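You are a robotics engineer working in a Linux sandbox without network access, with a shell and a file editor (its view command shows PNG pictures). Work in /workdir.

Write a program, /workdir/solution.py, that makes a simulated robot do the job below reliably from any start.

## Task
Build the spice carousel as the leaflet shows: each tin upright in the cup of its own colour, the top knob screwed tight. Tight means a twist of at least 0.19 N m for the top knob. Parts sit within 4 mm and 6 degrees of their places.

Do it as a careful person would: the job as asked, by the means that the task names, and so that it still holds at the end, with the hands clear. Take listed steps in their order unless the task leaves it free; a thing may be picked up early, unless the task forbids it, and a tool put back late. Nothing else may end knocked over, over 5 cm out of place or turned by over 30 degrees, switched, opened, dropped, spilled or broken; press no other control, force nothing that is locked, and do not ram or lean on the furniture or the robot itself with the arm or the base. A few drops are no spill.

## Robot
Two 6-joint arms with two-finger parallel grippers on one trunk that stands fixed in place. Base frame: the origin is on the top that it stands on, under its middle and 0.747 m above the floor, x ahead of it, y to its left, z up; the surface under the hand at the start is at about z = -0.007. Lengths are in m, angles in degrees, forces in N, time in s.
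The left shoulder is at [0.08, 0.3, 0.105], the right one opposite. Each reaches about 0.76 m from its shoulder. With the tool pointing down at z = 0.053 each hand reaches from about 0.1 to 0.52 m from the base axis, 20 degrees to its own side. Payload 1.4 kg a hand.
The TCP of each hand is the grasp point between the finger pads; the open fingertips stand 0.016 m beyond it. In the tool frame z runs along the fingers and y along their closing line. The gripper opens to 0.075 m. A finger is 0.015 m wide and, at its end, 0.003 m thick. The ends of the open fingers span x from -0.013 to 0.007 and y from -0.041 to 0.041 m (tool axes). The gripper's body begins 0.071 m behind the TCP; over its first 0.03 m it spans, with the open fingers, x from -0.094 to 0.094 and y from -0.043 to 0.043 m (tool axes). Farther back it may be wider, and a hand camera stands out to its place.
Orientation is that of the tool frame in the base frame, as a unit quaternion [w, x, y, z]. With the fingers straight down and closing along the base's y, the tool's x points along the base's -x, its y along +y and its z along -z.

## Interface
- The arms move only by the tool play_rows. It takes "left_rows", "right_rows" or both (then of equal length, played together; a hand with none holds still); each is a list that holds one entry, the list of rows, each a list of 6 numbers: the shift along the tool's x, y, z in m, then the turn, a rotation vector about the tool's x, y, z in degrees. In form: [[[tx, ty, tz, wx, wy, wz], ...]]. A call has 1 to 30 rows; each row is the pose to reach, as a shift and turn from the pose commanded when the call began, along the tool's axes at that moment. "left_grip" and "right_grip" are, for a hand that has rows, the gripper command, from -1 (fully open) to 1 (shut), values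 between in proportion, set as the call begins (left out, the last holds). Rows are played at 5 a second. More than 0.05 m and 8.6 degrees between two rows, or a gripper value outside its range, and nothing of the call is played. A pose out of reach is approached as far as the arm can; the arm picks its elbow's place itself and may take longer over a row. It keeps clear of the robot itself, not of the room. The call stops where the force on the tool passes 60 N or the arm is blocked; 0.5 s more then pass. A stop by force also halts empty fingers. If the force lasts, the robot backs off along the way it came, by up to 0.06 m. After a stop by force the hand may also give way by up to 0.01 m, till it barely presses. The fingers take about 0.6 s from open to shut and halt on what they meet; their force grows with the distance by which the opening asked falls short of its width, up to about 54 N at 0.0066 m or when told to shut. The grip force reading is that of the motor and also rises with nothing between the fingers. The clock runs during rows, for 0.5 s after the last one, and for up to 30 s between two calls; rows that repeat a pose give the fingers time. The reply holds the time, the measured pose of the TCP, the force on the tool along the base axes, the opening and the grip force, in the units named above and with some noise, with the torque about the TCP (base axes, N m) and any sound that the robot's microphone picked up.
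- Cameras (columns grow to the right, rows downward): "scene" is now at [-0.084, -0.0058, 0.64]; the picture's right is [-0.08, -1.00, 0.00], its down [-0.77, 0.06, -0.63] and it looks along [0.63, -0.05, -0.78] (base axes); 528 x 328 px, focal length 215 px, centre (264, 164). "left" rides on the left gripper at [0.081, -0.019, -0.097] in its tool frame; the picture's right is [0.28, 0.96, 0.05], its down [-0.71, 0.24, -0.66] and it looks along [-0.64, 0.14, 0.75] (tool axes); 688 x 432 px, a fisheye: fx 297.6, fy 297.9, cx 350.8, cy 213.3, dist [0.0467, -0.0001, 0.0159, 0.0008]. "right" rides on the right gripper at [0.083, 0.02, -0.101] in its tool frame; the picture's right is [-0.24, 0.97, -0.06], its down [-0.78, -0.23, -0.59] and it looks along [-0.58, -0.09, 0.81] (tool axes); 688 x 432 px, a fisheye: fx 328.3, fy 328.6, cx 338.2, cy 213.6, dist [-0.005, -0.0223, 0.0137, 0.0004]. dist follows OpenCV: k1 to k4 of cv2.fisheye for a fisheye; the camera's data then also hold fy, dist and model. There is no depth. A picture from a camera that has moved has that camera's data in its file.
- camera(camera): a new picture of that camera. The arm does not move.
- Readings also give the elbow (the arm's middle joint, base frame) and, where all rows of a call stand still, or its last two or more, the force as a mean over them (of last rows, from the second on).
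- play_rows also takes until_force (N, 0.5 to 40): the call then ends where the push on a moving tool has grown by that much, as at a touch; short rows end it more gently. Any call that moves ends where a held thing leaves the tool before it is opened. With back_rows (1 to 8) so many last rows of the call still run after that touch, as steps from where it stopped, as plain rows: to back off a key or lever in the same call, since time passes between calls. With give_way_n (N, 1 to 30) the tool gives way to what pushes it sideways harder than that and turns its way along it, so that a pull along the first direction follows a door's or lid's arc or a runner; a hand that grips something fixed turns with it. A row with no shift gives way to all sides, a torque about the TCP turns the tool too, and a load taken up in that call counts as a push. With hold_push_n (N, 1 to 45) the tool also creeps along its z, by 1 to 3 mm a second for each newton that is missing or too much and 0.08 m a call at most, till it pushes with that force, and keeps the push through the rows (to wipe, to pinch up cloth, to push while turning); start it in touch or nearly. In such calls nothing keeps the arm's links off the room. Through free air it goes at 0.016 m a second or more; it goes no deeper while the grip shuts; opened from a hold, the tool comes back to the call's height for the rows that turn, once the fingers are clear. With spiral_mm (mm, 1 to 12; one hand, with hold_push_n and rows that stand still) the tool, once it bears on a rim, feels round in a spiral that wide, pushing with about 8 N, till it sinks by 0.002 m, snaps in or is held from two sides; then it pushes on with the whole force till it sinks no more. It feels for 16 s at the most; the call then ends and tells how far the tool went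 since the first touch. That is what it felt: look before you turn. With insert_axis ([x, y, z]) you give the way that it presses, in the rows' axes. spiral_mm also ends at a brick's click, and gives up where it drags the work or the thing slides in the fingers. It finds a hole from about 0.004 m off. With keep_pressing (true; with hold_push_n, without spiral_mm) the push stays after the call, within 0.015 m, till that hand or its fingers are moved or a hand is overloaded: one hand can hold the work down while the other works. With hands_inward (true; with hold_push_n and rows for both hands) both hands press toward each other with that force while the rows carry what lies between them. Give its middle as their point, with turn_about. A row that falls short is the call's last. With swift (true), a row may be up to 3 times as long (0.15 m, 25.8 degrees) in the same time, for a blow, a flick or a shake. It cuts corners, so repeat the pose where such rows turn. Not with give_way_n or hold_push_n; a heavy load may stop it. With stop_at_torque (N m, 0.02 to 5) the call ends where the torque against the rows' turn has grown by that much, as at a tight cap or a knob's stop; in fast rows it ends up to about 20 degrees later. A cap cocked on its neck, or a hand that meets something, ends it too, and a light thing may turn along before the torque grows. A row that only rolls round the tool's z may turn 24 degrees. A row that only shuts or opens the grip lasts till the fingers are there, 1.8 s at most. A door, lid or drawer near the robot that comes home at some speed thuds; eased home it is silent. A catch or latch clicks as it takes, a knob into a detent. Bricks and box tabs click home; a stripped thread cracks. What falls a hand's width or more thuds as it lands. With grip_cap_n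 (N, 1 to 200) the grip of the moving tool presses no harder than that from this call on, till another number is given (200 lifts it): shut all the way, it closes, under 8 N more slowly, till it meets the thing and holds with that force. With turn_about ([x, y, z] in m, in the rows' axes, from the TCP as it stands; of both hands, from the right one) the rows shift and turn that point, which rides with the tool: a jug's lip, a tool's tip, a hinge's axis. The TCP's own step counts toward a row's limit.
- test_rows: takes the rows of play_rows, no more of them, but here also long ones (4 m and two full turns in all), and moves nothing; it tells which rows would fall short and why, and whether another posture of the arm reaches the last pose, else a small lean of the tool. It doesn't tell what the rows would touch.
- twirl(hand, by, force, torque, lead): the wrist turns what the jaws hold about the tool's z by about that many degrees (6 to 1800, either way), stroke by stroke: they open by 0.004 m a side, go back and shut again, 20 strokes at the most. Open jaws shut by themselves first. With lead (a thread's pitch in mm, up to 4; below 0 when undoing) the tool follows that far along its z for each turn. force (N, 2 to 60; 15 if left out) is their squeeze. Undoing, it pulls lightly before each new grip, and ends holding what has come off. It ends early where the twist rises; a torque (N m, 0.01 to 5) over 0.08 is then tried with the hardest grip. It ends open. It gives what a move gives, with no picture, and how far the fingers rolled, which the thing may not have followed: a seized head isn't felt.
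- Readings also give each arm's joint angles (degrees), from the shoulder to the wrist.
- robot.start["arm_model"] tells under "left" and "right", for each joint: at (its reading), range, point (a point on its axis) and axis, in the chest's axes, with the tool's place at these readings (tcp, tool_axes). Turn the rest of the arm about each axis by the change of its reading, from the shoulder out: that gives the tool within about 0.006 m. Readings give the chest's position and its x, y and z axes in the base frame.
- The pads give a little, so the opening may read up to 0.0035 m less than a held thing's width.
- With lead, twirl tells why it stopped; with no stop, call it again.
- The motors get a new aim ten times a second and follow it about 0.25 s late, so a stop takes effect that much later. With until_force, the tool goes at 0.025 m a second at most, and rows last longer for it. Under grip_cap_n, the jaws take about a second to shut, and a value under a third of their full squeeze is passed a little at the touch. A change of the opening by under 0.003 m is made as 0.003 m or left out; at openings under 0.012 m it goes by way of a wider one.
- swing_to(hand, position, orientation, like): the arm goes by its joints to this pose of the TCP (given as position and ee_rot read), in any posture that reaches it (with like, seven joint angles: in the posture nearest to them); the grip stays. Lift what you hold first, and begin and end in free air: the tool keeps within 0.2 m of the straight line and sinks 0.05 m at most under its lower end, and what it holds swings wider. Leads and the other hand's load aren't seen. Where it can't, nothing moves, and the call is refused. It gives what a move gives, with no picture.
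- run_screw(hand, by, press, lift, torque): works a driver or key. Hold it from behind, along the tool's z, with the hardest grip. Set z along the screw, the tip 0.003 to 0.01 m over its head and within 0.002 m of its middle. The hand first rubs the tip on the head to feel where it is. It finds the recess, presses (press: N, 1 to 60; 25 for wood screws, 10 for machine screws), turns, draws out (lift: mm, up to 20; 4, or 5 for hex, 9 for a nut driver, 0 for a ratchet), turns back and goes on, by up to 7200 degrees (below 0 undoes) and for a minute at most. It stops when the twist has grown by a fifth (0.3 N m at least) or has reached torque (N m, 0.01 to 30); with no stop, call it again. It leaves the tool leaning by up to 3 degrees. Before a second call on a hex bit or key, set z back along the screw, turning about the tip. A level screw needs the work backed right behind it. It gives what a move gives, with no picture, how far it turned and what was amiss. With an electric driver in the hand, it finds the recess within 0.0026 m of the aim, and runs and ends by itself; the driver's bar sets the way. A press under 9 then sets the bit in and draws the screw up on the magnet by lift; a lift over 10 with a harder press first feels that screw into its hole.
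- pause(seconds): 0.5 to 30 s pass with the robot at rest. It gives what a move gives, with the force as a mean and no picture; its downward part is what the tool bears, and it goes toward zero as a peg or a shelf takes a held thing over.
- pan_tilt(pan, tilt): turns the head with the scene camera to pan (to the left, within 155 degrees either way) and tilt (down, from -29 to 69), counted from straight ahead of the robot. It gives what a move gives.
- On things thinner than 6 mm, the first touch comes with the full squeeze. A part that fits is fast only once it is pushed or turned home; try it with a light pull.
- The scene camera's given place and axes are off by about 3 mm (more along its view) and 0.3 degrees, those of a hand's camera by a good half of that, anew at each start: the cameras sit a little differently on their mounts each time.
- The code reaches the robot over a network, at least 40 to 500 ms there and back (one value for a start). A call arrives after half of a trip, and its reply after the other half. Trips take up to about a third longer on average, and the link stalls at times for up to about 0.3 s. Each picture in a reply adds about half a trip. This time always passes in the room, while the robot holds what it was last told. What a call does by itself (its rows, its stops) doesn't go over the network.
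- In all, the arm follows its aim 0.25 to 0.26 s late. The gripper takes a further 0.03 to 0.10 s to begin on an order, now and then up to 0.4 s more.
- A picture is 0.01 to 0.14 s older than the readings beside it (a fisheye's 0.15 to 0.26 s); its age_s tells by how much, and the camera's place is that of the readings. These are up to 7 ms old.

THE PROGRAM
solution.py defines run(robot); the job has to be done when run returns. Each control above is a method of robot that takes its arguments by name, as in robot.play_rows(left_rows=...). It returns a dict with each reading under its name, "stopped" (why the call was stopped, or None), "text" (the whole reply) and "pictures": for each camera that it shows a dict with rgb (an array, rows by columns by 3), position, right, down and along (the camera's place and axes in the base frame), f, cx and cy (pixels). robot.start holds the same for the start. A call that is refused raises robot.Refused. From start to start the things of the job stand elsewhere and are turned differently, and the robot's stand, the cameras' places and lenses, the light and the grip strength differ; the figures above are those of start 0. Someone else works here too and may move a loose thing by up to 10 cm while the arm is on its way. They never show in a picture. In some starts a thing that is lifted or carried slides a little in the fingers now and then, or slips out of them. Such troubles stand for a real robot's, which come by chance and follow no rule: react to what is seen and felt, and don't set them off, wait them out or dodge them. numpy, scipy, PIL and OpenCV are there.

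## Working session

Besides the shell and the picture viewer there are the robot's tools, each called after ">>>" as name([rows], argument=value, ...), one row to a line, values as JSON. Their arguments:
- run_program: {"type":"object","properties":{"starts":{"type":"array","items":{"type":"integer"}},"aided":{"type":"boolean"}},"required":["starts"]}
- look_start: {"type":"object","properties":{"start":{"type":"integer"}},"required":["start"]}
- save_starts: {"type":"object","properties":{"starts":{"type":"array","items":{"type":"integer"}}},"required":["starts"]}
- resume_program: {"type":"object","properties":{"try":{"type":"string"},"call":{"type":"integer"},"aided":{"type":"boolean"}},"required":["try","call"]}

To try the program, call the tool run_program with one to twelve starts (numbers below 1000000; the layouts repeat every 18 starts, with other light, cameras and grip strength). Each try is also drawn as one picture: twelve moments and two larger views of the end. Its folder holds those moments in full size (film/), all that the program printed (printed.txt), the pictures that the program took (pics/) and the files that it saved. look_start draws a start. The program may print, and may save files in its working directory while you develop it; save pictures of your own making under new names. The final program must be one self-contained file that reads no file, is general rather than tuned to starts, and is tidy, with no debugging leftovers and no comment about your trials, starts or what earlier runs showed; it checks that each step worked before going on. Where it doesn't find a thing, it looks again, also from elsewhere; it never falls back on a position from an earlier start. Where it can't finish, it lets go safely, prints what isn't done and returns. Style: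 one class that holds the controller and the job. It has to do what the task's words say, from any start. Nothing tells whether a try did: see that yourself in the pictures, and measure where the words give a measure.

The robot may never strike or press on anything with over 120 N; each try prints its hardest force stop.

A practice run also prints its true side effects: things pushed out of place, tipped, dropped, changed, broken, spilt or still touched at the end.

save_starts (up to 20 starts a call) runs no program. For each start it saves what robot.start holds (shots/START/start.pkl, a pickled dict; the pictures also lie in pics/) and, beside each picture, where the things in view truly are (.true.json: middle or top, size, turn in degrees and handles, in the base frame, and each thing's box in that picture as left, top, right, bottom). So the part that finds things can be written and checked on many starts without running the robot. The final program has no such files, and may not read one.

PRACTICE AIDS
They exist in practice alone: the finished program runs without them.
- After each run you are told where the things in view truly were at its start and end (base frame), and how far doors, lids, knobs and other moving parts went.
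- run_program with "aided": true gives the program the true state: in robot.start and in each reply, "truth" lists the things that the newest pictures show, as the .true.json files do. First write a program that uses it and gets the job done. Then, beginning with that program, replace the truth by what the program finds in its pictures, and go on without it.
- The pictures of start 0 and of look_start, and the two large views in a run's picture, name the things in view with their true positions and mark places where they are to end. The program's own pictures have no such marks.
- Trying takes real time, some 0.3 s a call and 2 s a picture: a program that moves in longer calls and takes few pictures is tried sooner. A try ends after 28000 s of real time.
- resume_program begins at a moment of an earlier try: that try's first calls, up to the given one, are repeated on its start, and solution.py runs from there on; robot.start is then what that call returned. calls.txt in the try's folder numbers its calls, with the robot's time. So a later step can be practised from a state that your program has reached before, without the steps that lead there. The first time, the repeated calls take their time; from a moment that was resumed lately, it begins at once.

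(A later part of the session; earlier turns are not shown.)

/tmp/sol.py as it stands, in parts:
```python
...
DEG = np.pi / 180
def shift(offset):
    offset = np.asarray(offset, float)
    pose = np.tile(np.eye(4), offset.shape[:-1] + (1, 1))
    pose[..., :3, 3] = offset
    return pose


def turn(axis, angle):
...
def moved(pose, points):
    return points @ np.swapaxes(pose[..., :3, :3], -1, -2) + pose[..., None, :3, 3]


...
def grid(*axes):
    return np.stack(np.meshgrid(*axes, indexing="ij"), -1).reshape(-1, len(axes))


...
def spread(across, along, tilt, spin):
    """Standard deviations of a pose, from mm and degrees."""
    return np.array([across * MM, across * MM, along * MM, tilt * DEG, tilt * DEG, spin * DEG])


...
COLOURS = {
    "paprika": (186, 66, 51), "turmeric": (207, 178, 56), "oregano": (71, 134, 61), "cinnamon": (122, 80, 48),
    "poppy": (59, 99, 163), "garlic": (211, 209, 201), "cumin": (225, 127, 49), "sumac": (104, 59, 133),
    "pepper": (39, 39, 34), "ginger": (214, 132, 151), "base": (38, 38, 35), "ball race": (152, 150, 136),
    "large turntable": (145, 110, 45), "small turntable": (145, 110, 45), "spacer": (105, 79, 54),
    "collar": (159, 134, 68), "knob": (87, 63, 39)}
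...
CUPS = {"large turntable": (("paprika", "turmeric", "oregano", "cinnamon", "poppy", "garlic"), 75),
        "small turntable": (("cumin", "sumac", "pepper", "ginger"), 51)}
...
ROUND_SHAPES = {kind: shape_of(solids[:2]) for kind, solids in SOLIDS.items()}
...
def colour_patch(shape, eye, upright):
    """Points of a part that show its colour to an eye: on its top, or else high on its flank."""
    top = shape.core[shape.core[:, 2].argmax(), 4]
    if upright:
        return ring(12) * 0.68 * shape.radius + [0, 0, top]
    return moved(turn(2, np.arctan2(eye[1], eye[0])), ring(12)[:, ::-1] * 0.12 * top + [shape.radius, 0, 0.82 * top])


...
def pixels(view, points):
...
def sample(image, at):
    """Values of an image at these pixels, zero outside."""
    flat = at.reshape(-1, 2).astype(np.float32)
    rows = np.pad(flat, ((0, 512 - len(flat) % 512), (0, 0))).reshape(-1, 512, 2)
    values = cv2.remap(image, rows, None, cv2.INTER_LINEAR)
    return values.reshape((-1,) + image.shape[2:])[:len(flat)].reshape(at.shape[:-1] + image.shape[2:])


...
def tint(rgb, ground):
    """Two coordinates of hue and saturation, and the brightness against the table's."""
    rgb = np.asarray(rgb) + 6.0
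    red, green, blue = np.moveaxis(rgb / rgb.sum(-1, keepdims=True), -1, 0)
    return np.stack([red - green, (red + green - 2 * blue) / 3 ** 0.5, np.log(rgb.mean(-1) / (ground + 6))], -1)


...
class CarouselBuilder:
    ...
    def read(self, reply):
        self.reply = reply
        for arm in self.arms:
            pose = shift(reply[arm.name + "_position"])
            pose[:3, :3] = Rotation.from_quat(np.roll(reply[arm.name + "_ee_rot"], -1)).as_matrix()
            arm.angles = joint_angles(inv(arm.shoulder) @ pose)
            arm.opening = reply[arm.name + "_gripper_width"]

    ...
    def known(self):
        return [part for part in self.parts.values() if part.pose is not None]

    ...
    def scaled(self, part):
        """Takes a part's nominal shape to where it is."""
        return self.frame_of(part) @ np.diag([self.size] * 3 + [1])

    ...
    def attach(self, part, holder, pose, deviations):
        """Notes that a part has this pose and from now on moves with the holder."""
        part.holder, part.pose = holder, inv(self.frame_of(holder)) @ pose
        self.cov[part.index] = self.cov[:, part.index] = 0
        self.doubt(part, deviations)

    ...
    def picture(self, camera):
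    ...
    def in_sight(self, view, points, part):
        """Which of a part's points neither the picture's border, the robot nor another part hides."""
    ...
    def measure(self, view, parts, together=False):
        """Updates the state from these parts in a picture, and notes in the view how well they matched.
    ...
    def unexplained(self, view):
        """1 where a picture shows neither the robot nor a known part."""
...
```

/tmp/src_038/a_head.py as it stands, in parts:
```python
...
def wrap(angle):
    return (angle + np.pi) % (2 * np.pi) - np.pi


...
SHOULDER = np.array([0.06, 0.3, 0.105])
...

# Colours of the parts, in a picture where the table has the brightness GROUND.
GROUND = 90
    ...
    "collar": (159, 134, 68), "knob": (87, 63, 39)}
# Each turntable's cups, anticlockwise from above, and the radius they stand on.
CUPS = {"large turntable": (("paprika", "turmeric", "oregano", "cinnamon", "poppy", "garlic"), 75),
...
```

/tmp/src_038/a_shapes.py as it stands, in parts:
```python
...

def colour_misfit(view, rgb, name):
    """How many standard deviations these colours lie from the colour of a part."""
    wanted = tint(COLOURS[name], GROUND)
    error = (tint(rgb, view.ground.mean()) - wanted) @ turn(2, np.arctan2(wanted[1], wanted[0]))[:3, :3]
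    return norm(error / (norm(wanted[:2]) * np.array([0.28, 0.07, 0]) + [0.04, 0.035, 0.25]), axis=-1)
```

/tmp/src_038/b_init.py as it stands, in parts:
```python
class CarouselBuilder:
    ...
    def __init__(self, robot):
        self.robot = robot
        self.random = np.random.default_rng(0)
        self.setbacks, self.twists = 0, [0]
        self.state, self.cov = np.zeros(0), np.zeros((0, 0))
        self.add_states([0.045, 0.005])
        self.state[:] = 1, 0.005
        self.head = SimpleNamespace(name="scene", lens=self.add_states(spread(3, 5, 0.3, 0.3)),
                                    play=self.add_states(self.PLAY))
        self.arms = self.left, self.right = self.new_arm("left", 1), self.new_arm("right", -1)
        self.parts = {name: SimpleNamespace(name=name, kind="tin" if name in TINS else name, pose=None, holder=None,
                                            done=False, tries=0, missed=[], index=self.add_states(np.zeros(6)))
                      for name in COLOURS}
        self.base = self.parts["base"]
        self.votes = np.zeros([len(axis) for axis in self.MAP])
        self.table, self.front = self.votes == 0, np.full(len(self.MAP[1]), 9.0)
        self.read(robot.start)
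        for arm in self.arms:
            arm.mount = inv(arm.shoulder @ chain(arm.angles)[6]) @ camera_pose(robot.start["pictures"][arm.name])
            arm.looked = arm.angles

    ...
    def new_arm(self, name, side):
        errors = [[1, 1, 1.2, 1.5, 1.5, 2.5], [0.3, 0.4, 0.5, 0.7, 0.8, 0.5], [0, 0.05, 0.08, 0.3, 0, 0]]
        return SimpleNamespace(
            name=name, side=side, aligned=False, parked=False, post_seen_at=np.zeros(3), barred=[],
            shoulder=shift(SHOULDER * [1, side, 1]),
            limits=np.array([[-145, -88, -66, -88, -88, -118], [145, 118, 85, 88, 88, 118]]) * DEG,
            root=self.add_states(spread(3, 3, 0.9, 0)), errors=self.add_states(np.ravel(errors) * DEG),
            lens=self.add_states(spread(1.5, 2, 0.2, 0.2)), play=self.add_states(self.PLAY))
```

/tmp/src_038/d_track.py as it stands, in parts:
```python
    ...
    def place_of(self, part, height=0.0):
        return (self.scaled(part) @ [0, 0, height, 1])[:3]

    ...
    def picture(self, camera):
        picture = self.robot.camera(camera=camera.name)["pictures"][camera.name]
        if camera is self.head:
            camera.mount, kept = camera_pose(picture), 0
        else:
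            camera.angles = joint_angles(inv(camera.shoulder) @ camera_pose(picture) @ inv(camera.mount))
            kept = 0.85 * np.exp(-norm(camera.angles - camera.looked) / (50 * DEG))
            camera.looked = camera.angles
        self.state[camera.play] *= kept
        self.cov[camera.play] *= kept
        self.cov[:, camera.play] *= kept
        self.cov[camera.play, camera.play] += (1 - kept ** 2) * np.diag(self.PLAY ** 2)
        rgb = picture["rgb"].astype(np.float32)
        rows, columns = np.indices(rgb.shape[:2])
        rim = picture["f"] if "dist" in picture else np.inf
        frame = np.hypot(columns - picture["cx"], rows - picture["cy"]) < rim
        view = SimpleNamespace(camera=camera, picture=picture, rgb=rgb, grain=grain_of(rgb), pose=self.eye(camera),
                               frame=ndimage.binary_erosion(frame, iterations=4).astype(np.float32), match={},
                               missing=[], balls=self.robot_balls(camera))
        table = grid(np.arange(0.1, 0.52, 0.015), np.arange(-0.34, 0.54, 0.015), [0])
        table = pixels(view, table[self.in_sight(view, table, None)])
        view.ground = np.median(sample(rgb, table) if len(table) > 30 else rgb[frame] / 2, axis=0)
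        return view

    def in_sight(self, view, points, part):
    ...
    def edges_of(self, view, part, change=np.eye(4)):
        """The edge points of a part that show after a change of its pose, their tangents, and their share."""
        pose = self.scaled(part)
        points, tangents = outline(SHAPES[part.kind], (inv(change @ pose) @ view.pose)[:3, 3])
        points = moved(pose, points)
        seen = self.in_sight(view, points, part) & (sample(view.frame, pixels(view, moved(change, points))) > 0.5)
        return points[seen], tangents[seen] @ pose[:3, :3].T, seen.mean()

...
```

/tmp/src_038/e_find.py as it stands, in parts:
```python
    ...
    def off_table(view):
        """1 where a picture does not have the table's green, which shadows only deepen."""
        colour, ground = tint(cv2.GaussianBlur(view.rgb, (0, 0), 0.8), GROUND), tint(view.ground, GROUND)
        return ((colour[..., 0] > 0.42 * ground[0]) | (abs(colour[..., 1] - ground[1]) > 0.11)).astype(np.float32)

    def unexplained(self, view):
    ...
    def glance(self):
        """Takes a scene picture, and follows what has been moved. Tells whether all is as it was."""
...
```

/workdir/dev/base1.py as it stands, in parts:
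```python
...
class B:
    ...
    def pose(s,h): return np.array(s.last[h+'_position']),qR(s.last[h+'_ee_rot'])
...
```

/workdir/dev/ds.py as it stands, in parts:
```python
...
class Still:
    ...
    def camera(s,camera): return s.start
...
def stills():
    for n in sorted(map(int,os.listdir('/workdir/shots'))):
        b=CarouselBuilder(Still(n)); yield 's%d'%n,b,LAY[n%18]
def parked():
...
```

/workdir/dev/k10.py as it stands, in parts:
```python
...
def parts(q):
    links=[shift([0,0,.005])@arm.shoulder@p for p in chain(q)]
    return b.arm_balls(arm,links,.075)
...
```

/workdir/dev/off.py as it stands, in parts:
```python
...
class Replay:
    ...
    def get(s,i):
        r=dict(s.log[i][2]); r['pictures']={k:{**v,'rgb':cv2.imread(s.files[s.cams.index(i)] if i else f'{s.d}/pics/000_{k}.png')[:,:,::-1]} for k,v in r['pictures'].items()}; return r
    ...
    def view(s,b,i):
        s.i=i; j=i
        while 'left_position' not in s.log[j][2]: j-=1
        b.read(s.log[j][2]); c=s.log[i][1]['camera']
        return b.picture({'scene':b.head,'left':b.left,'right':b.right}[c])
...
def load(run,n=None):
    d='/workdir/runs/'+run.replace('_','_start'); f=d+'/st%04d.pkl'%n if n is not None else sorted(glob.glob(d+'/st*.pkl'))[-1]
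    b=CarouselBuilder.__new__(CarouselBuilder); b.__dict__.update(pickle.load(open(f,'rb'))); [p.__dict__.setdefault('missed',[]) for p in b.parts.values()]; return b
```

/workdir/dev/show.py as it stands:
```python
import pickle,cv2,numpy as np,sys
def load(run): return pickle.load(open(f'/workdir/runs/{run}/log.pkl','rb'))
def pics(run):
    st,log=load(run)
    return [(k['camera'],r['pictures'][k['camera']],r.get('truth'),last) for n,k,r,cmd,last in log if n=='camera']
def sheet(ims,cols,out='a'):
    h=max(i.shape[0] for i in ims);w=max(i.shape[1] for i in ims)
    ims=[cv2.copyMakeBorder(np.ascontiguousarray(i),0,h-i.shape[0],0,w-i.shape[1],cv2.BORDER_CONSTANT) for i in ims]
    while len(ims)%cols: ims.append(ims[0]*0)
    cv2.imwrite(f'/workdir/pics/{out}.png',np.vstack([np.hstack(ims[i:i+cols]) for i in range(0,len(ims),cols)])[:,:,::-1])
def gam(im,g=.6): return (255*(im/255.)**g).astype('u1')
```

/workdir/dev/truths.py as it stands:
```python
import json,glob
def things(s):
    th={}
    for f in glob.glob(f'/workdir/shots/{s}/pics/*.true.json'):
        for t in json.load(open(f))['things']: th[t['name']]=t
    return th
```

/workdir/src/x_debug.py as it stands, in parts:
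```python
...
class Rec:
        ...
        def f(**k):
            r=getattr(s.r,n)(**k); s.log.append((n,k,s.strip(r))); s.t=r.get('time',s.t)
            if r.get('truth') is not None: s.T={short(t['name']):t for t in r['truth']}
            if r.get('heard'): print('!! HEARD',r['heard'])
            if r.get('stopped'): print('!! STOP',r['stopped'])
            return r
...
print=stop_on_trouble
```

View /workdir/pics/a.png

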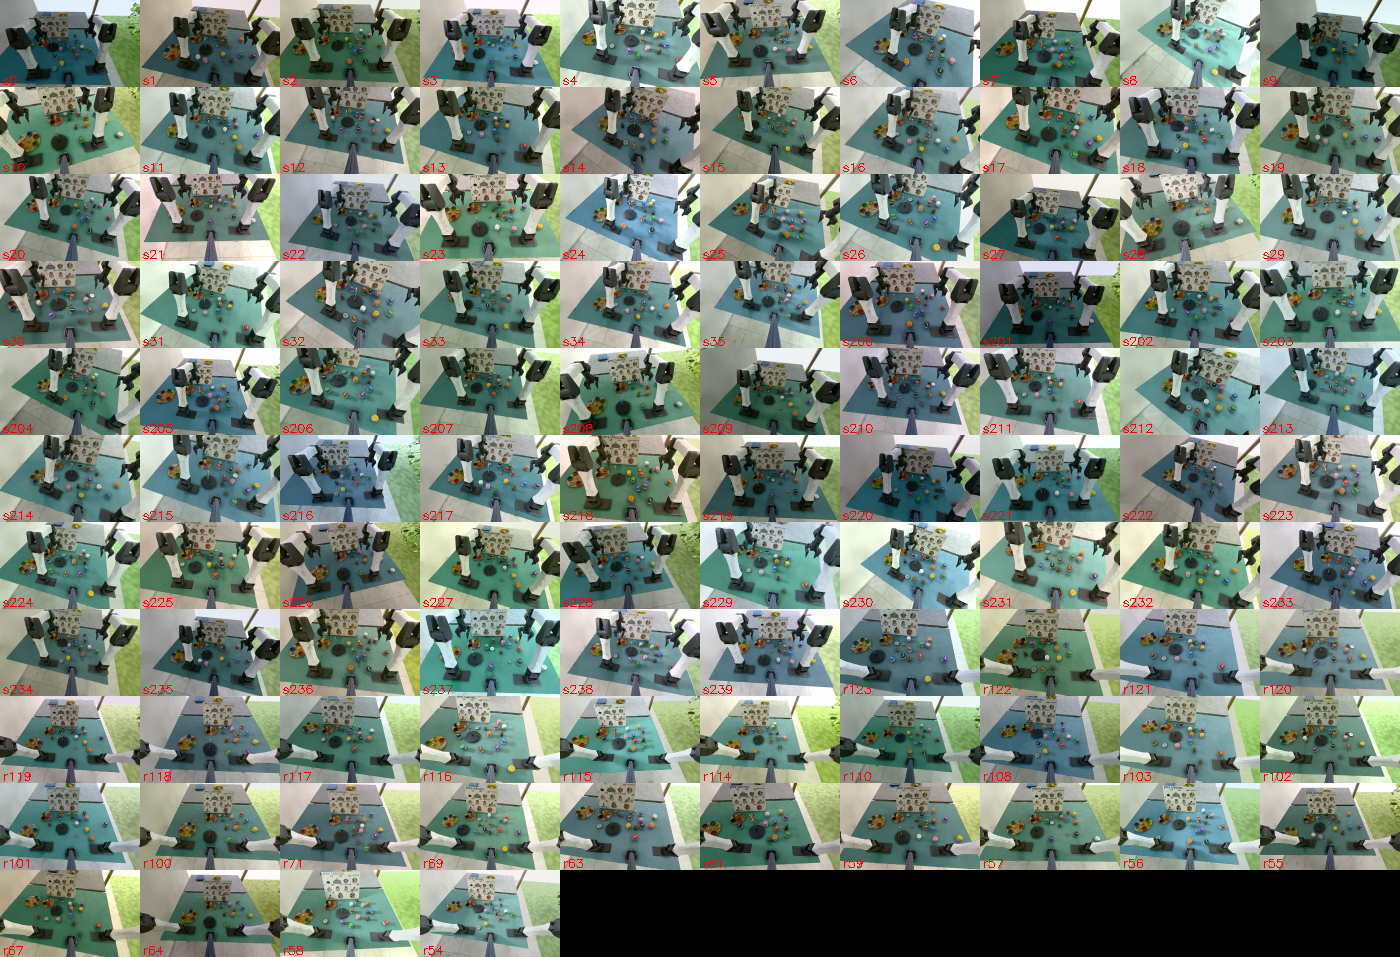

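```bash
cd /workdir/dev && cat > c2.py <<'E'
# collect pictures with part patches and bare-table pixels
from ds import *
out=[]
def patches(b,v):
    P={}
    for p in b.known():
        pts=moved(b.scaled(p),colour_patch(ROUND_SHAPES[p.kind],None,True)); ok=b.in_sight(v,pts,p)
        if ok.mean()>.7: P[p.name]=pixels(v,pts[ok])
    g=grid(np.arange(0.05,0.52,0.01),np.arange(-0.3,0.55,0.01),[0]); at=pixels(v,g); at=at[sample(cv2.erode(b.unexplained(v),np.ones((9,9))),at)>.9]
    return P,at
def add(n,b,v): out.append((n,v.camera.name,v.picture['rgb'].copy(),v.frame>0,*patches(b,v)))
def settruth(b,T):
    b.state[0]=T['large turntable']['size'][0]/.208
    for k,t in T.items(): b.attach(b.parts[k],None,shift([*t['centre'][:2],0])@turn(2,(t['yaw']+(30 if k[0]=='l' else 45))*DEG),spread(2,0,0,2*(k in CUPS)))
for n,b,T in list(stills())+list(parked()):
    settruth(b,T); v=b.picture(b.head); b.measure(v,b.known(),together=True); add(n,b,v)
    if n[0]=='r':
        R=b.robot
        for i in [i for i in R.cams if i<44 and R.log[i][1]['camera']!='scene']:
            v=R.view(b,i)
            if v.camera.aligned: b.measure(v,b.known())
            else: v.camera.aligned=b.measure(v,b.known(),together=True)
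            if v.camera.aligned:
                add(n,b,v); [out[-1][4].pop(k) for k in list(out[-1][4]) if v.match.get(k,0)<.42]
pickle.dump(out,open('/tmp/col.pkl','wb')); print(len(out))
E
OMP_NUM_THREADS=1 python c2.py
cat > c3.py <<'E'
from off import *
D=pickle.load(open('/tmp/col.pkl','rb'))
def white(rgb,frame,g,lo,r):
    px=rgb[::4,::4][frame[::4,::4]].astype(float); px=px[(px.mean(1)>lo*g)&(px.max(1)<250)]; c=tint(px,90)[:,:2]; m=np.zeros(2)
    for _ in range(5):
        w=np.exp(-(norm(c-m,axis=1)/r)**2); m=w@c/(w.sum()+1)
    return w@px
for mode in [None,(1.2,.06),(1.4,.06),(1.4,.04),(1.6,.06)]:
    C={}; W={}; rows=[]
    for n,cam,rgb,frame,P,at in D:
        rgb=rgb.astype('f4'); g=np.median(sample(rgb,at),0)
        if mode:
            w=W[n,cam]=W.get((n,cam),1e3)+white(rgb,frame,g.mean(),*mode); rgb=rgb*(w.mean()/w).astype('f4'); g=np.median(sample(rgb,at),0)
        k=cam=='scene'; C.setdefault(('ground',k),[]).append(tint(g,90))
        for name,u in P.items(): C.setdefault((name,k),[]).append(tint(np.median(sample(rgb,u),0),g.mean()))
    print(mode)
    for name in ['ground','base','pepper','garlic','ball race','ginger','cinnamon']:
        print('  %-10s'%name,*['%s±%s'%(np.median(C[name,k],0),np.std(C[name,k],0)) for k in (1,0)])
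E
OMP_NUM_THREADS=1 python c3.py
```

```text
264
None
  ground     [-0.149 -0.072 -0.092]±[0.041 0.055 0.249] [-0.214 -0.093 -0.663]±[0.081 0.055 0.323]
  base       [-0.035 -0.016 -1.042]±[0.034 0.068 0.18 ] [-0.053  0.027 -1.136]±[0.051 0.104 0.4  ]
  pepper     [-0.024  0.032 -0.978]±[0.038 0.076 0.235] [-0.02  0.06 -0.55]±[0.046 0.092 0.531]
  garlic     [-0.002  0.021  0.788]±[0.017 0.024 0.159] [-0.004  0.03   1.004]±[0.015 0.029 0.184]
  ball race  [-0.005  0.029  0.311]±[0.018 0.032 0.246] [-0.005  0.046  0.217]±[0.022 0.06  0.424]
  ginger     [0.149 0.038 0.584]±[0.029 0.03  0.145] [0.154 0.051 0.75 ]±[0.06  0.037 0.189]
  cinnamon   [ 0.149  0.229 -0.192]±[0.037 0.062 0.178] [0.129 0.221 0.032]±[0.074 0.121 0.315]
(1.2, 0.06)
  ground     [-0.14  -0.099 -0.086]±[0.038 0.046 0.248] [-0.205 -0.115 -0.666]±[0.074 0.051 0.322]
  base       [-0.032 -0.034 -1.048]±[0.027 0.056 0.181] [-0.048  0.012 -1.146]±[0.048 0.1   0.402]
  pepper     [-0.015  0.005 -0.984]±[0.03  0.064 0.236] [-0.016  0.038 -0.559]±[0.04  0.087 0.532]
  garlic     [ 0.002 -0.005  0.792]±[0.004 0.009 0.158] [0.002 0.002 1.001]±[0.005 0.023 0.184]
  ball race  [-0.001 -0.     0.313]±[0.004 0.019 0.246] [-0.002  0.022  0.217]±[0.015 0.053 0.426]
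  ginger     [0.147 0.016 0.587]±[0.02  0.015 0.144] [0.153 0.028 0.741]±[0.055 0.027 0.189]
  cinnamon   [ 0.156  0.217 -0.208]±[0.031 0.059 0.176] [0.125 0.209 0.027]±[0.07  0.125 0.316]
(1.4, 0.06)
  ground     [-0.14  -0.099 -0.086]±[0.038 0.046 0.248] [-0.205 -0.113 -0.667]±[0.074 0.051 0.322]
  base       [-0.033 -0.033 -1.048]±[0.027 0.056 0.181] [-0.049  0.012 -1.146]±[0.048 0.1   0.401]
  pepper     [-0.016  0.006 -0.984]±[0.03  0.064 0.236] [-0.016  0.039 -0.558]±[0.04  0.086 0.532]
  garlic     [ 0.002 -0.004  0.792]±[0.005 0.009 0.158] [0.001 0.004 1.001]±[0.005 0.022 0.184]
  ball race  [-0.001 -0.001  0.313]±[0.005 0.019 0.246] [-0.002  0.025  0.217]±[0.015 0.053 0.426]
  ginger     [0.147 0.017 0.587]±[0.021 0.015 0.144] [0.153 0.03  0.741]±[0.055 0.026 0.189]
  cinnamon   [ 0.156  0.217 -0.206]±[0.031 0.059 0.176] [0.124 0.21  0.027]±[0.07  0.123 0.316]
(1.4, 0.04)
  ground     [-0.141 -0.099 -0.086]±[0.038 0.046 0.248] [-0.206 -0.11  -0.668]±[0.075 0.051 0.323]
  base       [-0.033 -0.034 -1.048]±[0.027 0.056 0.181] [-0.049  0.016 -1.144]±[0.048 0.1   0.401]
  pepper     [-0.017  0.005 -0.984]±[0.03  0.064 0.236] [-0.017  0.042 -0.555]±[0.04  0.087 0.532]
  garlic     [ 0.001 -0.005  0.792]±[0.005 0.009 0.158] [0.001 0.009 1.   ]±[0.005 0.021 0.184]
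  ball race  [-0.002 -0.     0.313]±[0.005 0.019 0.246] [-0.002  0.031  0.219]±[0.015 0.053 0.426]
  ginger     [0.147 0.016 0.587]±[0.021 0.015 0.144] [0.151 0.034 0.742]±[0.056 0.028 0.189]
  cinnamon   [ 0.155  0.217 -0.207]±[0.031 0.059 0.176] [0.124 0.211 0.029]±[0.07  0.123 0.316]
(1.6, 0.06)
  ground     [-0.141 -0.098 -0.086]±[0.038 0.046 0.248] [-0.205 -0.11  -0.667]±[0.074 0.05  0.322]
  base       [-0.033 -0.031 -1.048]±[0.027 0.056 0.181] [-0.049  0.013 -1.146]±[0.048 0.099 0.401]
  pepper     [-0.016  0.007 -0.984]±[0.03  0.064 0.236] [-0.016  0.04  -0.556]±[0.04  0.086 0.532]
  garlic     [ 0.001 -0.003  0.792]±[0.005 0.009 0.158] [0.001 0.006 1.002]±[0.005 0.022 0.184]
  ball race  [-0.001  0.001  0.313]±[0.005 0.019 0.246] [-0.002  0.027  0.218]±[0.015 0.052 0.426]
  ginger     [0.148 0.018 0.587]±[0.021 0.014 0.144] [0.153 0.031 0.742]±[0.055 0.025 0.189]
  cinnamon   [ 0.156  0.217 -0.204]±[0.031 0.059 0.176] [0.123 0.211 0.027]±[0.07  0.123 0.316]
```

```bash
cd /workdir/dev && cat > c4.py <<'E'
from off import *
D=pickle.load(open('/tmp/col.pkl','rb'))
def white(rgb,frame,g,lo=1.3,r=.06):
    px=rgb[::4,::4][frame[::4,::4]].astype(float); px=px[(px.mean(1)>lo*g)&(px.max(1)<250)]; c=tint(px,90)[:,:2]; m=np.zeros(2)
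    for _ in range(5):
        w=np.exp(-(norm(c-m,axis=1)/r)**2); m=w@c/(w.sum()+1)
    return w@px
W={}; out=[]
for n,cam,rgb,frame,P,at in D:
    rgb=rgb.astype('f4'); g=np.median(sample(rgb,at),0)
    w=W[n,cam]=W.get((n,cam),1e3)+white(rgb,frame,g.mean()); rgb=rgb*(w.mean()/w).astype('f4'); g=np.median(sample(rgb,at),0); bl=cv2.GaussianBlur(rgb,(0,0),.8)
    out.append((n,cam=='scene',g,sample(bl,at),{k:sample(bl,u) for k,u in P.items()},{k:np.median(sample(rgb,u),0) for k,u in P.items()}))
pickle.dump(out,open('/tmp/col2.pkl','wb'))
for k in (1,0):
    O=[o for o in out if o[1]==k]
    G=np.array([tint(o[2],90) for o in O]); print('ground',*np.percentile(G,[0,3,50,97,100],axis=0))
    A=np.array([np.percentile(tint(o[3],o[2].mean())[:,2],[1,5,95,99]) for o in O]); print('table bright',*np.percentile(A,[0,5,50,95,100],axis=0))
    for name in COLOURS:
        C=np.array([tint(o[5][name],o[2].mean()) for o in O if name in o[5]]); M=np.median([(o[5][name]+6)*96/(o[2].mean()+6)-6 for o in O if name in o[5]],0)
        print('  %-15s'%name,len(C),M.round(),COLOURS[name],np.median(C,0),np.std(C,0),np.percentile(C[:,2],[0,5,95,100]).round(2))
E
OMP_NUM_THREADS=1 python c4.py
```

```text
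ground [-0.262 -0.219 -0.844] [-0.223 -0.185 -0.595] [-0.14  -0.099 -0.086] [-0.099 -0.027  0.348] [-0.082 -0.004  0.615]
table bright [-0.762 -0.439  0.097  0.122] [-0.637 -0.398  0.138  0.163] [-0.467 -0.29   0.267  0.318] [-0.246 -0.141  0.359  0.42 ] [-0.158 -0.117  0.4    0.485]
  paprika         95 [159.  52.  38.] (186, 66, 51) [ 0.393  0.288 -0.058] [0.068 0.072 0.202] [-0.5  -0.44  0.25  0.41]
  turmeric        90 [208. 171.  43.] (207, 178, 56) [0.082 0.377 0.418] [0.016 0.069 0.142] [0.06 0.16 0.63 0.66]
  oregano         100 [ 59. 112.  55.] (71, 134, 61) [-0.226  0.133 -0.16 ] [0.055 0.055 0.148] [-0.51 -0.42  0.09  0.15]
  cinnamon        100 [104.  68.  42.] (122, 80, 48) [ 0.156  0.217 -0.207] [0.031 0.059 0.176] [-0.62 -0.52  0.07  0.2 ]
  poppy           100 [ 45.  86. 159.] (59, 99, 163) [-0.131 -0.347  0.071] [0.035 0.054 0.167] [-0.34 -0.21  0.35  0.5 ]
  garlic          96 [207. 204. 207.] (211, 209, 201) [ 0.002 -0.004  0.792] [0.004 0.009 0.158] [0.31 0.57 1.04 1.35]
  cumin           104 [202. 111.  42.] (225, 127, 49) [0.243 0.348 0.251] [0.036 0.081 0.176] [-0.1  -0.01  0.58  0.62]
  sumac           96 [ 95.  63. 145.] (104, 59, 133) [ 0.108 -0.233  0.105] [0.034 0.043 0.168] [-0.39 -0.18  0.33  0.44]
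  pepper          104 [29. 32. 30.] (39, 39, 34) [-0.015  0.006 -0.984] [0.03  0.064 0.236] [-1.58 -1.35 -0.61 -0.34]
  ginger          100 [208. 131. 164.] (214, 132, 151) [0.147 0.016 0.587] [0.02  0.015 0.144] [0.19 0.34 0.79 0.94]
  base            100 [26. 29. 29.] (38, 38, 35) [-0.032 -0.033 -1.048] [0.027 0.056 0.181] [-1.5  -1.36 -0.75 -0.53]
  ball race       95 [125. 126. 124.] (152, 150, 136) [-0.001  0.     0.313] [0.004 0.019 0.246] [-0.17  0.03  0.99  1.1 ]
  large turntable 39 [87. 68. 26.] (145, 110, 45) [ 0.093  0.298 -0.387] [0.019 0.049 0.161] [-0.84 -0.63 -0.12  0.02]
  small turntable 84 [83. 49. 23.] (145, 110, 45) [ 0.191  0.285 -0.501] [0.049 0.052 0.149] [-0.84 -0.75 -0.27 -0.15]
  spacer          104 [85. 66. 49.] (105, 79, 54) [ 0.085  0.139 -0.273] [0.028 0.053 0.208] [-0.93 -0.67 -0.    0.11]
  collar          96 [162. 142.  77.] (159, 134, 68) [0.056 0.201 0.328] [0.018 0.044 0.317] [-0.41 -0.21  0.88  1.12]
  knob            14 [79. 58. 39.] (87, 63, 39) [ 0.104  0.196 -0.409] [0.016 0.045 0.174] [-0.85 -0.65 -0.18 -0.07]
ground [-0.419 -0.226 -1.29 ] [-0.375 -0.209 -1.176] [-0.205 -0.114 -0.666] [-0.119 -0.027  0.098] [-0.1    0.012  0.365]
table bright [-2.475 -1.15   0.122  0.145] [-1.275 -0.527  0.16   0.199] [-0.624 -0.341  0.28   0.376] [-0.33  -0.192  0.486  0.604] [-0.278 -0.143  0.675  0.875]
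  paprika         113 [200.  78.  59.] (186, 66, 51) [0.316 0.239 0.22 ] [0.147 0.127 0.34 ] [-0.2  -0.17  0.9   1.06]
  turmeric        88 [249. 211.  61.] (207, 178, 56) [0.074 0.354 0.643] [0.023 0.128 0.239] [0.19 0.32 1.02 1.57]
  oregano         110 [ 74. 145.  63.] (71, 134, 61) [-0.211  0.177  0.012] [0.125 0.116 0.367] [-0.46 -0.34  0.85  0.97]
  cinnamon        112 [135.  92.  53.] (122, 80, 48) [0.124 0.209 0.027] [0.07  0.124 0.316] [-0.41 -0.34  0.68  1.01]
  poppy           129 [ 72. 113. 199.] (59, 99, 163) [-0.1   -0.279  0.323] [0.063 0.126 0.283] [-0.12 -0.04  0.88  0.99]
  garlic          96 [257. 254. 252.] (211, 209, 201) [0.002 0.003 1.001] [0.005 0.022 0.184] [0.25 0.65 1.21 1.28]
  cumin           121 [250. 142.  50.] (225, 127, 49) [0.238 0.357 0.48 ] [0.059 0.12  0.236] [0.06 0.14 0.94 1.1 ]
  sumac           105 [117.  89. 169.] (104, 59, 133) [ 0.064 -0.181  0.304] [0.067 0.091 0.313] [-0.15 -0.1   0.99  1.26]
  pepper          112 [50. 52. 40.] (39, 39, 34) [-0.016  0.038 -0.558] [0.04  0.087 0.532] [-1.63 -1.15  0.51  0.7 ]
  ginger          125 [249. 150. 185.] (214, 132, 151) [0.153 0.028 0.741] [0.055 0.026 0.189] [0.31 0.43 1.05 1.17]
  base            102 [23. 28. 25.] (38, 38, 35) [-0.049  0.012 -1.146] [0.048 0.1   0.401] [-1.56 -1.44 -0.23  0.52]
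  ball race       76 [116. 118. 105.] (152, 150, 136) [-0.002  0.023  0.217] [0.015 0.053 0.426] [-0.38 -0.29  1.11  1.59]
  large turntable 17 [70. 59. 21.] (145, 110, 45) [ 0.065  0.293 -0.515] [0.076 0.089 0.175] [-0.81 -0.75 -0.21 -0.16]
  small turntable 94 [87. 46. 16.] (145, 110, 45) [ 0.219  0.343 -0.551] [0.073 0.055 0.224] [-1.2  -0.89 -0.24 -0.19]
  spacer          124 [107.  78.  48.] (105, 79, 54) [ 0.097  0.184 -0.17 ] [0.056 0.115 0.294] [-0.58 -0.48  0.45  0.9 ]
  collar          100 [187. 157.  47.] (159, 134, 68) [0.081 0.327 0.367] [0.031 0.093 0.374] [-0.58 -0.23  0.94  1.23]
  knob            28 [82. 55. 23.] (87, 63, 39) [ 0.156  0.299 -0.448] [0.031 0.082 0.101] [-0.72 -0.63 -0.31 -0.23]
```

```bash
cd /workdir/dev && cat > c5.py <<'E'
from off import *
out=pickle.load(open('/tmp/col2.pkl','rb'))
def off(px,g,a,b,c,d):
    t=tint(px,g.mean()); G=tint(g,90)
    return (t[...,0]/G[0]<a+c*np.maximum(-b-t[...,2],0))|(abs(t[...,1]-G[1])>d)
for P in [(.42,0,0,.11),(.42,.3,1.5,.11),(.5,.3,2,.09),(.5,.35,3,.09),(.55,.35,3,.08)]:
  print(P)
  for k in (1,0):
    O=[o for o in out if o[1]==k]
    print('  table',np.percentile([off(o[3],o[2],*P).mean() for o in O],[50,90,100]),{name:int(n) for name in COLOURS if (n:=sum(off(o[4][name],o[2],*P).mean()<.7 for o in O if name in o[4]))})
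E
OMP_NUM_THREADS=1 python c5.py
```

```text
(0.42, 0, 0, 0.11)
  table [0.008 0.011 0.013] {'oregano': 7, 'poppy': 10, 'pepper': 18, 'base': 14}
  table [0.015 0.054 0.18 ] {'oregano': 3, 'poppy': 16, 'pepper': 5, 'base': 17}
(0.42, 0.3, 1.5, 0.11)
  table [0.009 0.012 0.014] {'oregano': 7, 'poppy': 10}
  table [0.017 0.058 0.18 ] {'oregano': 3, 'poppy': 16}
(0.5, 0.3, 2, 0.09)
  table [0.01  0.013 0.017] {'oregano': 2}
  table [0.024 0.101 0.258] {'poppy': 1}
(0.5, 0.35, 3, 0.09)
  table [0.01  0.013 0.019] {'oregano': 2}
  table [0.026 0.101 0.26 ] {'poppy': 1}
(0.55, 0.35, 3, 0.08)
  table [0.011 0.014 0.02 ] {'oregano': 1}
  table [0.035 0.122 0.293] {}
```

```bash
cd /workdir/dev && cat > c6.py <<'E'
from ds import *
miss=wrong=0; t0=time.time(); part=int(sys.argv[1]) if sys.argv[1:] else None
for j,(n,b,T) in enumerate(list(stills())+list(parked())):
    if part is not None and j%2!=part: continue
    b.glance(); o=[]
    for k,t in T.items():
        p=b.parts[k]
        if p.pose is not None:
            if norm(b.place_of(p)[:2]-t['centre'][:2])>.02: o.append('WRONG '+k); wrong+=1
            elif k in CUPS and abs(wrap(np.arctan2(*p.pose[1::-1,0])-(t['yaw']+(30 if k[0]=='l' else 45))*DEG))>.2: o.append('TURN '+k); wrong+=1
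    lost=[k for k in T if b.parts[k].pose is None]
    for k in lost: b.attach(b.parts[k],None,shift([*T[k]['centre'][:2],0]),np.zeros(6))
    v=b.picture(b.head)
    for k in lost:
        s=b.edges_of(v,b.parts[k])[2]
        if s>.75: o.append('%s %.1f'%(k,s)); miss+=1
    if b.parts['knob'].pose is None and n[0]=='r': o.append('knob?')
    if o: print(n,*o,end='; ')
print('\nmiss',miss,'wrong',wrong,'%.0fs'%(time.time()-t0))
E
export OMP_NUM_THREADS=1; (python c6.py 0 > /tmp/a0 & python c6.py 1 > /tmp/a1; wait); cat /tmp/a0 /tmp/a1
cd /workdir && python - <<'E'
def sub(p,a,b):
    p='src/'+p; s=open(p).read(); assert s.count(a)==1,(p,a,s.count(a)); open(p,'w').write(s.replace(a,b))
s=open('src/a_head.py').read(); i=s.index('# Colours of the parts'); j=s.index("# Each turntable's cups")
open('src/a_head.py','w').write(s[:i]+'''# Colours of the parts, in a white-balanced picture where the table has the brightness GROUND.
GROUND = 90
COLOURS = {
    "paprika": (178, 63, 47), "turmeric": (226, 189, 51), "oregano": (66, 127, 59), "cinnamon": (118, 79, 47),
    "poppy": (57, 98, 177), "garlic": (229, 227, 225), "cumin": (223, 125, 46), "sumac": (105, 75, 156),
    "pepper": (38, 40, 35), "ginger": (226, 140, 173), "base": (27, 30, 29), "ball race": (133, 134, 128),
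    "large turntable": (145, 110, 45), "small turntable": (145, 110, 45), "spacer": (95, 72, 49),
    "collar": (173, 149, 64), "knob": (80, 57, 33)}
'''+s[j:])
sub('a_shapes.py','''    return norm(error / (norm(wanted[:2]) * np.array([0.28, 0.07, 0]) + [0.04, 0.035, 0.25]), axis=-1)
''','''    scatter = norm(wanted[:2]) * np.array([0.28, 0.06]) + 0.02 + 2 / np.mean(COLOURS[name])
    return norm(error / [*scatter, 0.3], axis=-1)
''')
sub('a_shapes.py','''def colour_misfit(''','''def greys(colours):
    """The sum of the colours that are nearly grey, which has the cast of light and camera."""
    hues, cast = tint(colours, GROUND)[:, :2], np.zeros(2)
    for _ in range(5):
        weights = np.exp(-(norm(hues - cast, axis=1) / 0.06) ** 2)
        cast = weights @ hues / (weights.sum() + 1)
    return weights @ colours


def colour_misfit(''')
sub('d_track.py','''        view.ground = np.median(sample(rgb, table) if len(table) > 30 else rgb[frame] / 2, axis=0)
        return view
''','''        colours = rgb[frame][::17]
        ground = np.median(sample(rgb, table) if len(table) > 30 else colours / 2, axis=0)
        camera.white += greys(colours[(colours.mean(1) > 1.3 * ground.mean()) & (colours.max(1) < 250)])
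        balance = np.float32(camera.white.mean() / camera.white)
        view.rgb, view.ground = rgb * balance, ground * balance
        return view
''')
sub('d_track.py','picture=picture, rgb=rgb, grain','picture=picture, grain')
sub('b_init.py','''        self.head = SimpleNamespace(name="scene", lens=''','''        self.head = SimpleNamespace(name="scene", white=np.full(3, 1e3), lens=''')
sub('b_init.py','''            shoulder=shift(SHOULDER * [1, side, 1]),''','''            shoulder=shift(SHOULDER * [1, side, 1]), white=np.full(3, 1e3),''')
sub('e_find.py','''        """1 where a picture does not have the table's green, which shadows only deepen."""
        colour, ground = tint(cv2.GaussianBlur(view.rgb, (0, 0), 0.8), GROUND), tint(view.ground, GROUND)
        return ((colour[..., 0] > 0.42 * ground[0]) | (abs(colour[..., 1] - ground[1]) > 0.11)).astype(np.float32)
''','''        """1 where a picture lacks the table's green, or is darker than a shadow on it."""
        red, yellow, light = np.moveaxis(tint(cv2.GaussianBlur(view.rgb, (0, 0), 0.8), view.ground.mean()), -1, 0)
        ground = tint(view.ground, GROUND)
        return np.float32((red > np.maximum(0.52, -2 * light - 0.1) * ground[0]) | (abs(yellow - ground[1]) > 0.085))
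''')
E
cd dev; sed -i "s/for p in b.parts.values()\]; return b/for p in b.parts.values()]; [c.__dict__.setdefault('white',np.full(3,1e3)) for c in (b.head,*b.arms)]; return b/" off.py; (python c6.py 0 > /tmp/a0 & python c6.py 1 > /tmp/a1; wait); cat /tmp/a0 /tmp/a1
```

```text
s2 collar 1.0; s18 small turntable 0.8; s22 base 1.0; s26 pepper 1.0; s200 WRONG ball race; s210 base 1.0; s216 base 1.0 pepper 1.0 small turntable 0.8; s220 base 1.0; s222 WRONG garlic; s228 poppy 1.0 spacer 0.8; s232 WRONG large turntable; s234 small turntable 0.8; s236 WRONG ball race; r123 base 1.0; r121 base 1.0 pepper 1.0; r110 base 1.0; r101 base 1.0 pepper 0.9; r58 large turntable 0.9; 
miss 19 wrong 4 114s
s3 spacer 0.8; s9 small turntable 0.8; s11 base 1.0 pepper 0.9; s19 oregano 0.9; s31 base 1.0 pepper 1.0; s35 base 1.0 pepper 1.0 collar 1.0; s201 spacer 0.9; s203 base 1.0; s205 base 1.0; s207 collar 1.0; s209 pepper 1.0; s213 oregano 1.0 pepper 1.0; s215 base 1.0; s217 oregano 0.9; s221 base 1.0; s225 small turntable 0.8; s229 oregano 1.0; s235 oregano 0.9; s237 base 1.0 spacer 0.8; s239 base 1.0; r114 WRONG ball race WRONG garlic; r108 base 1.0 pepper 1.0; r55 oregano 0.9; 
miss 29 wrong 2 124s
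s18 small turntable 0.8; s200 WRONG ball race; s204 garlic 0.8; s216 small turntable 0.8; s222 WRONG garlic; s228 poppy 1.0; s236 WRONG ball race; r58 large turntable 0.9; 
miss 5 wrong 3 111s
s3 spacer 0.8; s9 small turntable 0.8; s27 small turntable 0.8; s201 spacer 0.9; s207 small turntable 0.8; s209 pepper 1.0; s217 oregano 0.9; s229 oregano 1.0; s235 oregano 0.9; r114 WRONG ball race WRONG garlic; r55 oregano 0.9; 
miss 10 wrong 2 116s
```

```bash
cd /workdir/dev && cat > c7.py <<'E'
from ds import *
want=dict(a.split(':') for a in sys.argv[1:]); ims=[]
for n,b,T in list(stills())+list(parked()):
    if n not in want: continue
    rec=[]; f=b.sightings
    def g(*a):
        for s in f(*a): rec.append(s); yield s
    b.sightings=g; b.glance(); v=b.picture(b.head); b.measure(v,b.known())
    for k in want[n].replace('race','ball race').split(','):
        p=b.parts[k]; c=np.array(T[k]['centre'])
        for lab,c in [('true',c)]+([('got',b.place_of(p))] if p.pose is not None else []):
            print(n,k,lab,c[:2],v.match.get(k),[(s.kind,round(s.match,2),s.colour.round().tolist(),round(colour_misfit(v,s.colour,k if s.kind==p.kind else 'garlic' if s.kind=='tin' else s.kind),1)) for s in rec if norm(s.pose[:2,3]-c[:2])<.04 and s.kind in('tin','ball race')].__repr__().replace('np.float64',''))
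            u=pixels(v,c).astype(int); K=6; r=28
            for im in (cv2.resize(gam(v.rgb.clip(0,255),.7),None,fx=K,fy=K,interpolation=cv2.INTER_CUBIC),):
                ims.append(np.pad(im,((r*K,r*K),(r*K,r*K),(0,0)))[u[1]*K:(u[1]+2*r)*K,u[0]*K:(u[0]+2*r)*K].copy()); cv2.putText(ims[-1],n+k+lab,(2,14),0,.5,(255,255,0))
sheet(ims,4)
E
OMP_NUM_THREADS=1 python c7.py s200:race s222:garlic s236:race r114:race s228:poppy s229:oregano r55:oregano s209:pepper
```

```text
s200 ball race true [0.139 0.358] 0.4320377929267708 []
s200 ball race got [0.575 0.365] 0.4320377929267708 [('ball race', (0.39), [109.0, 108.0, 103.0], (0.2))]
s209 pepper true [0.423 0.169] None [('tin', (0.4), [8.0, 21.0, 14.0], (2.6)), ('ball race', (0.42), [9.0, 13.0, 10.0], (5.4))]
s222 garlic true [ 0.582 -0.039] 0.7543761828879377 [('tin', (0.44), [210.0, 209.0, 218.0], (1.1)), ('ball race', (0.63), [171.0, 149.0, 61.0], (7.2))]
s222 garlic got [-0.08  -0.157] 0.7543761828879377 [('tin', (0.49), [149.0, 149.0, 148.0], (0.2))]
s228 poppy true [0.42 0.02] None [('tin', (0.39), [23.0, 57.0, 110.0], (0.9))]
s229 oregano true [ 0.44  -0.034] None [('tin', (0.32), [82.0, 126.0, 90.0], (1.3)), ('ball race', (0.42), [69.0, 119.0, 81.0], (5.1))]
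s236 ball race true [0.139 0.358] 0.4595678189807094 []
s236 ball race got [0.58 0.37] 0.4595678189807094 [('ball race', (0.39), [139.0, 141.0, 130.0], (0.6))]
r114 ball race true [0.509 0.23 ] 0.4965011161668339 [('ball race', (0.46), [95.0, 98.0, 96.0], (1.6)), ('ball race', (0.31), [116.0, 79.0, 76.0], (4.4))]
r114 ball race got [ 0.634 -0.045] 0.4965011161668339 [('ball race', (0.51), [237.0, 240.0, 262.0], (2.0))]
r55 oregano true [ 0.493 -0.056] None [('ball race', (0.43), [51.0, 97.0, 53.0], (6.2))]
```

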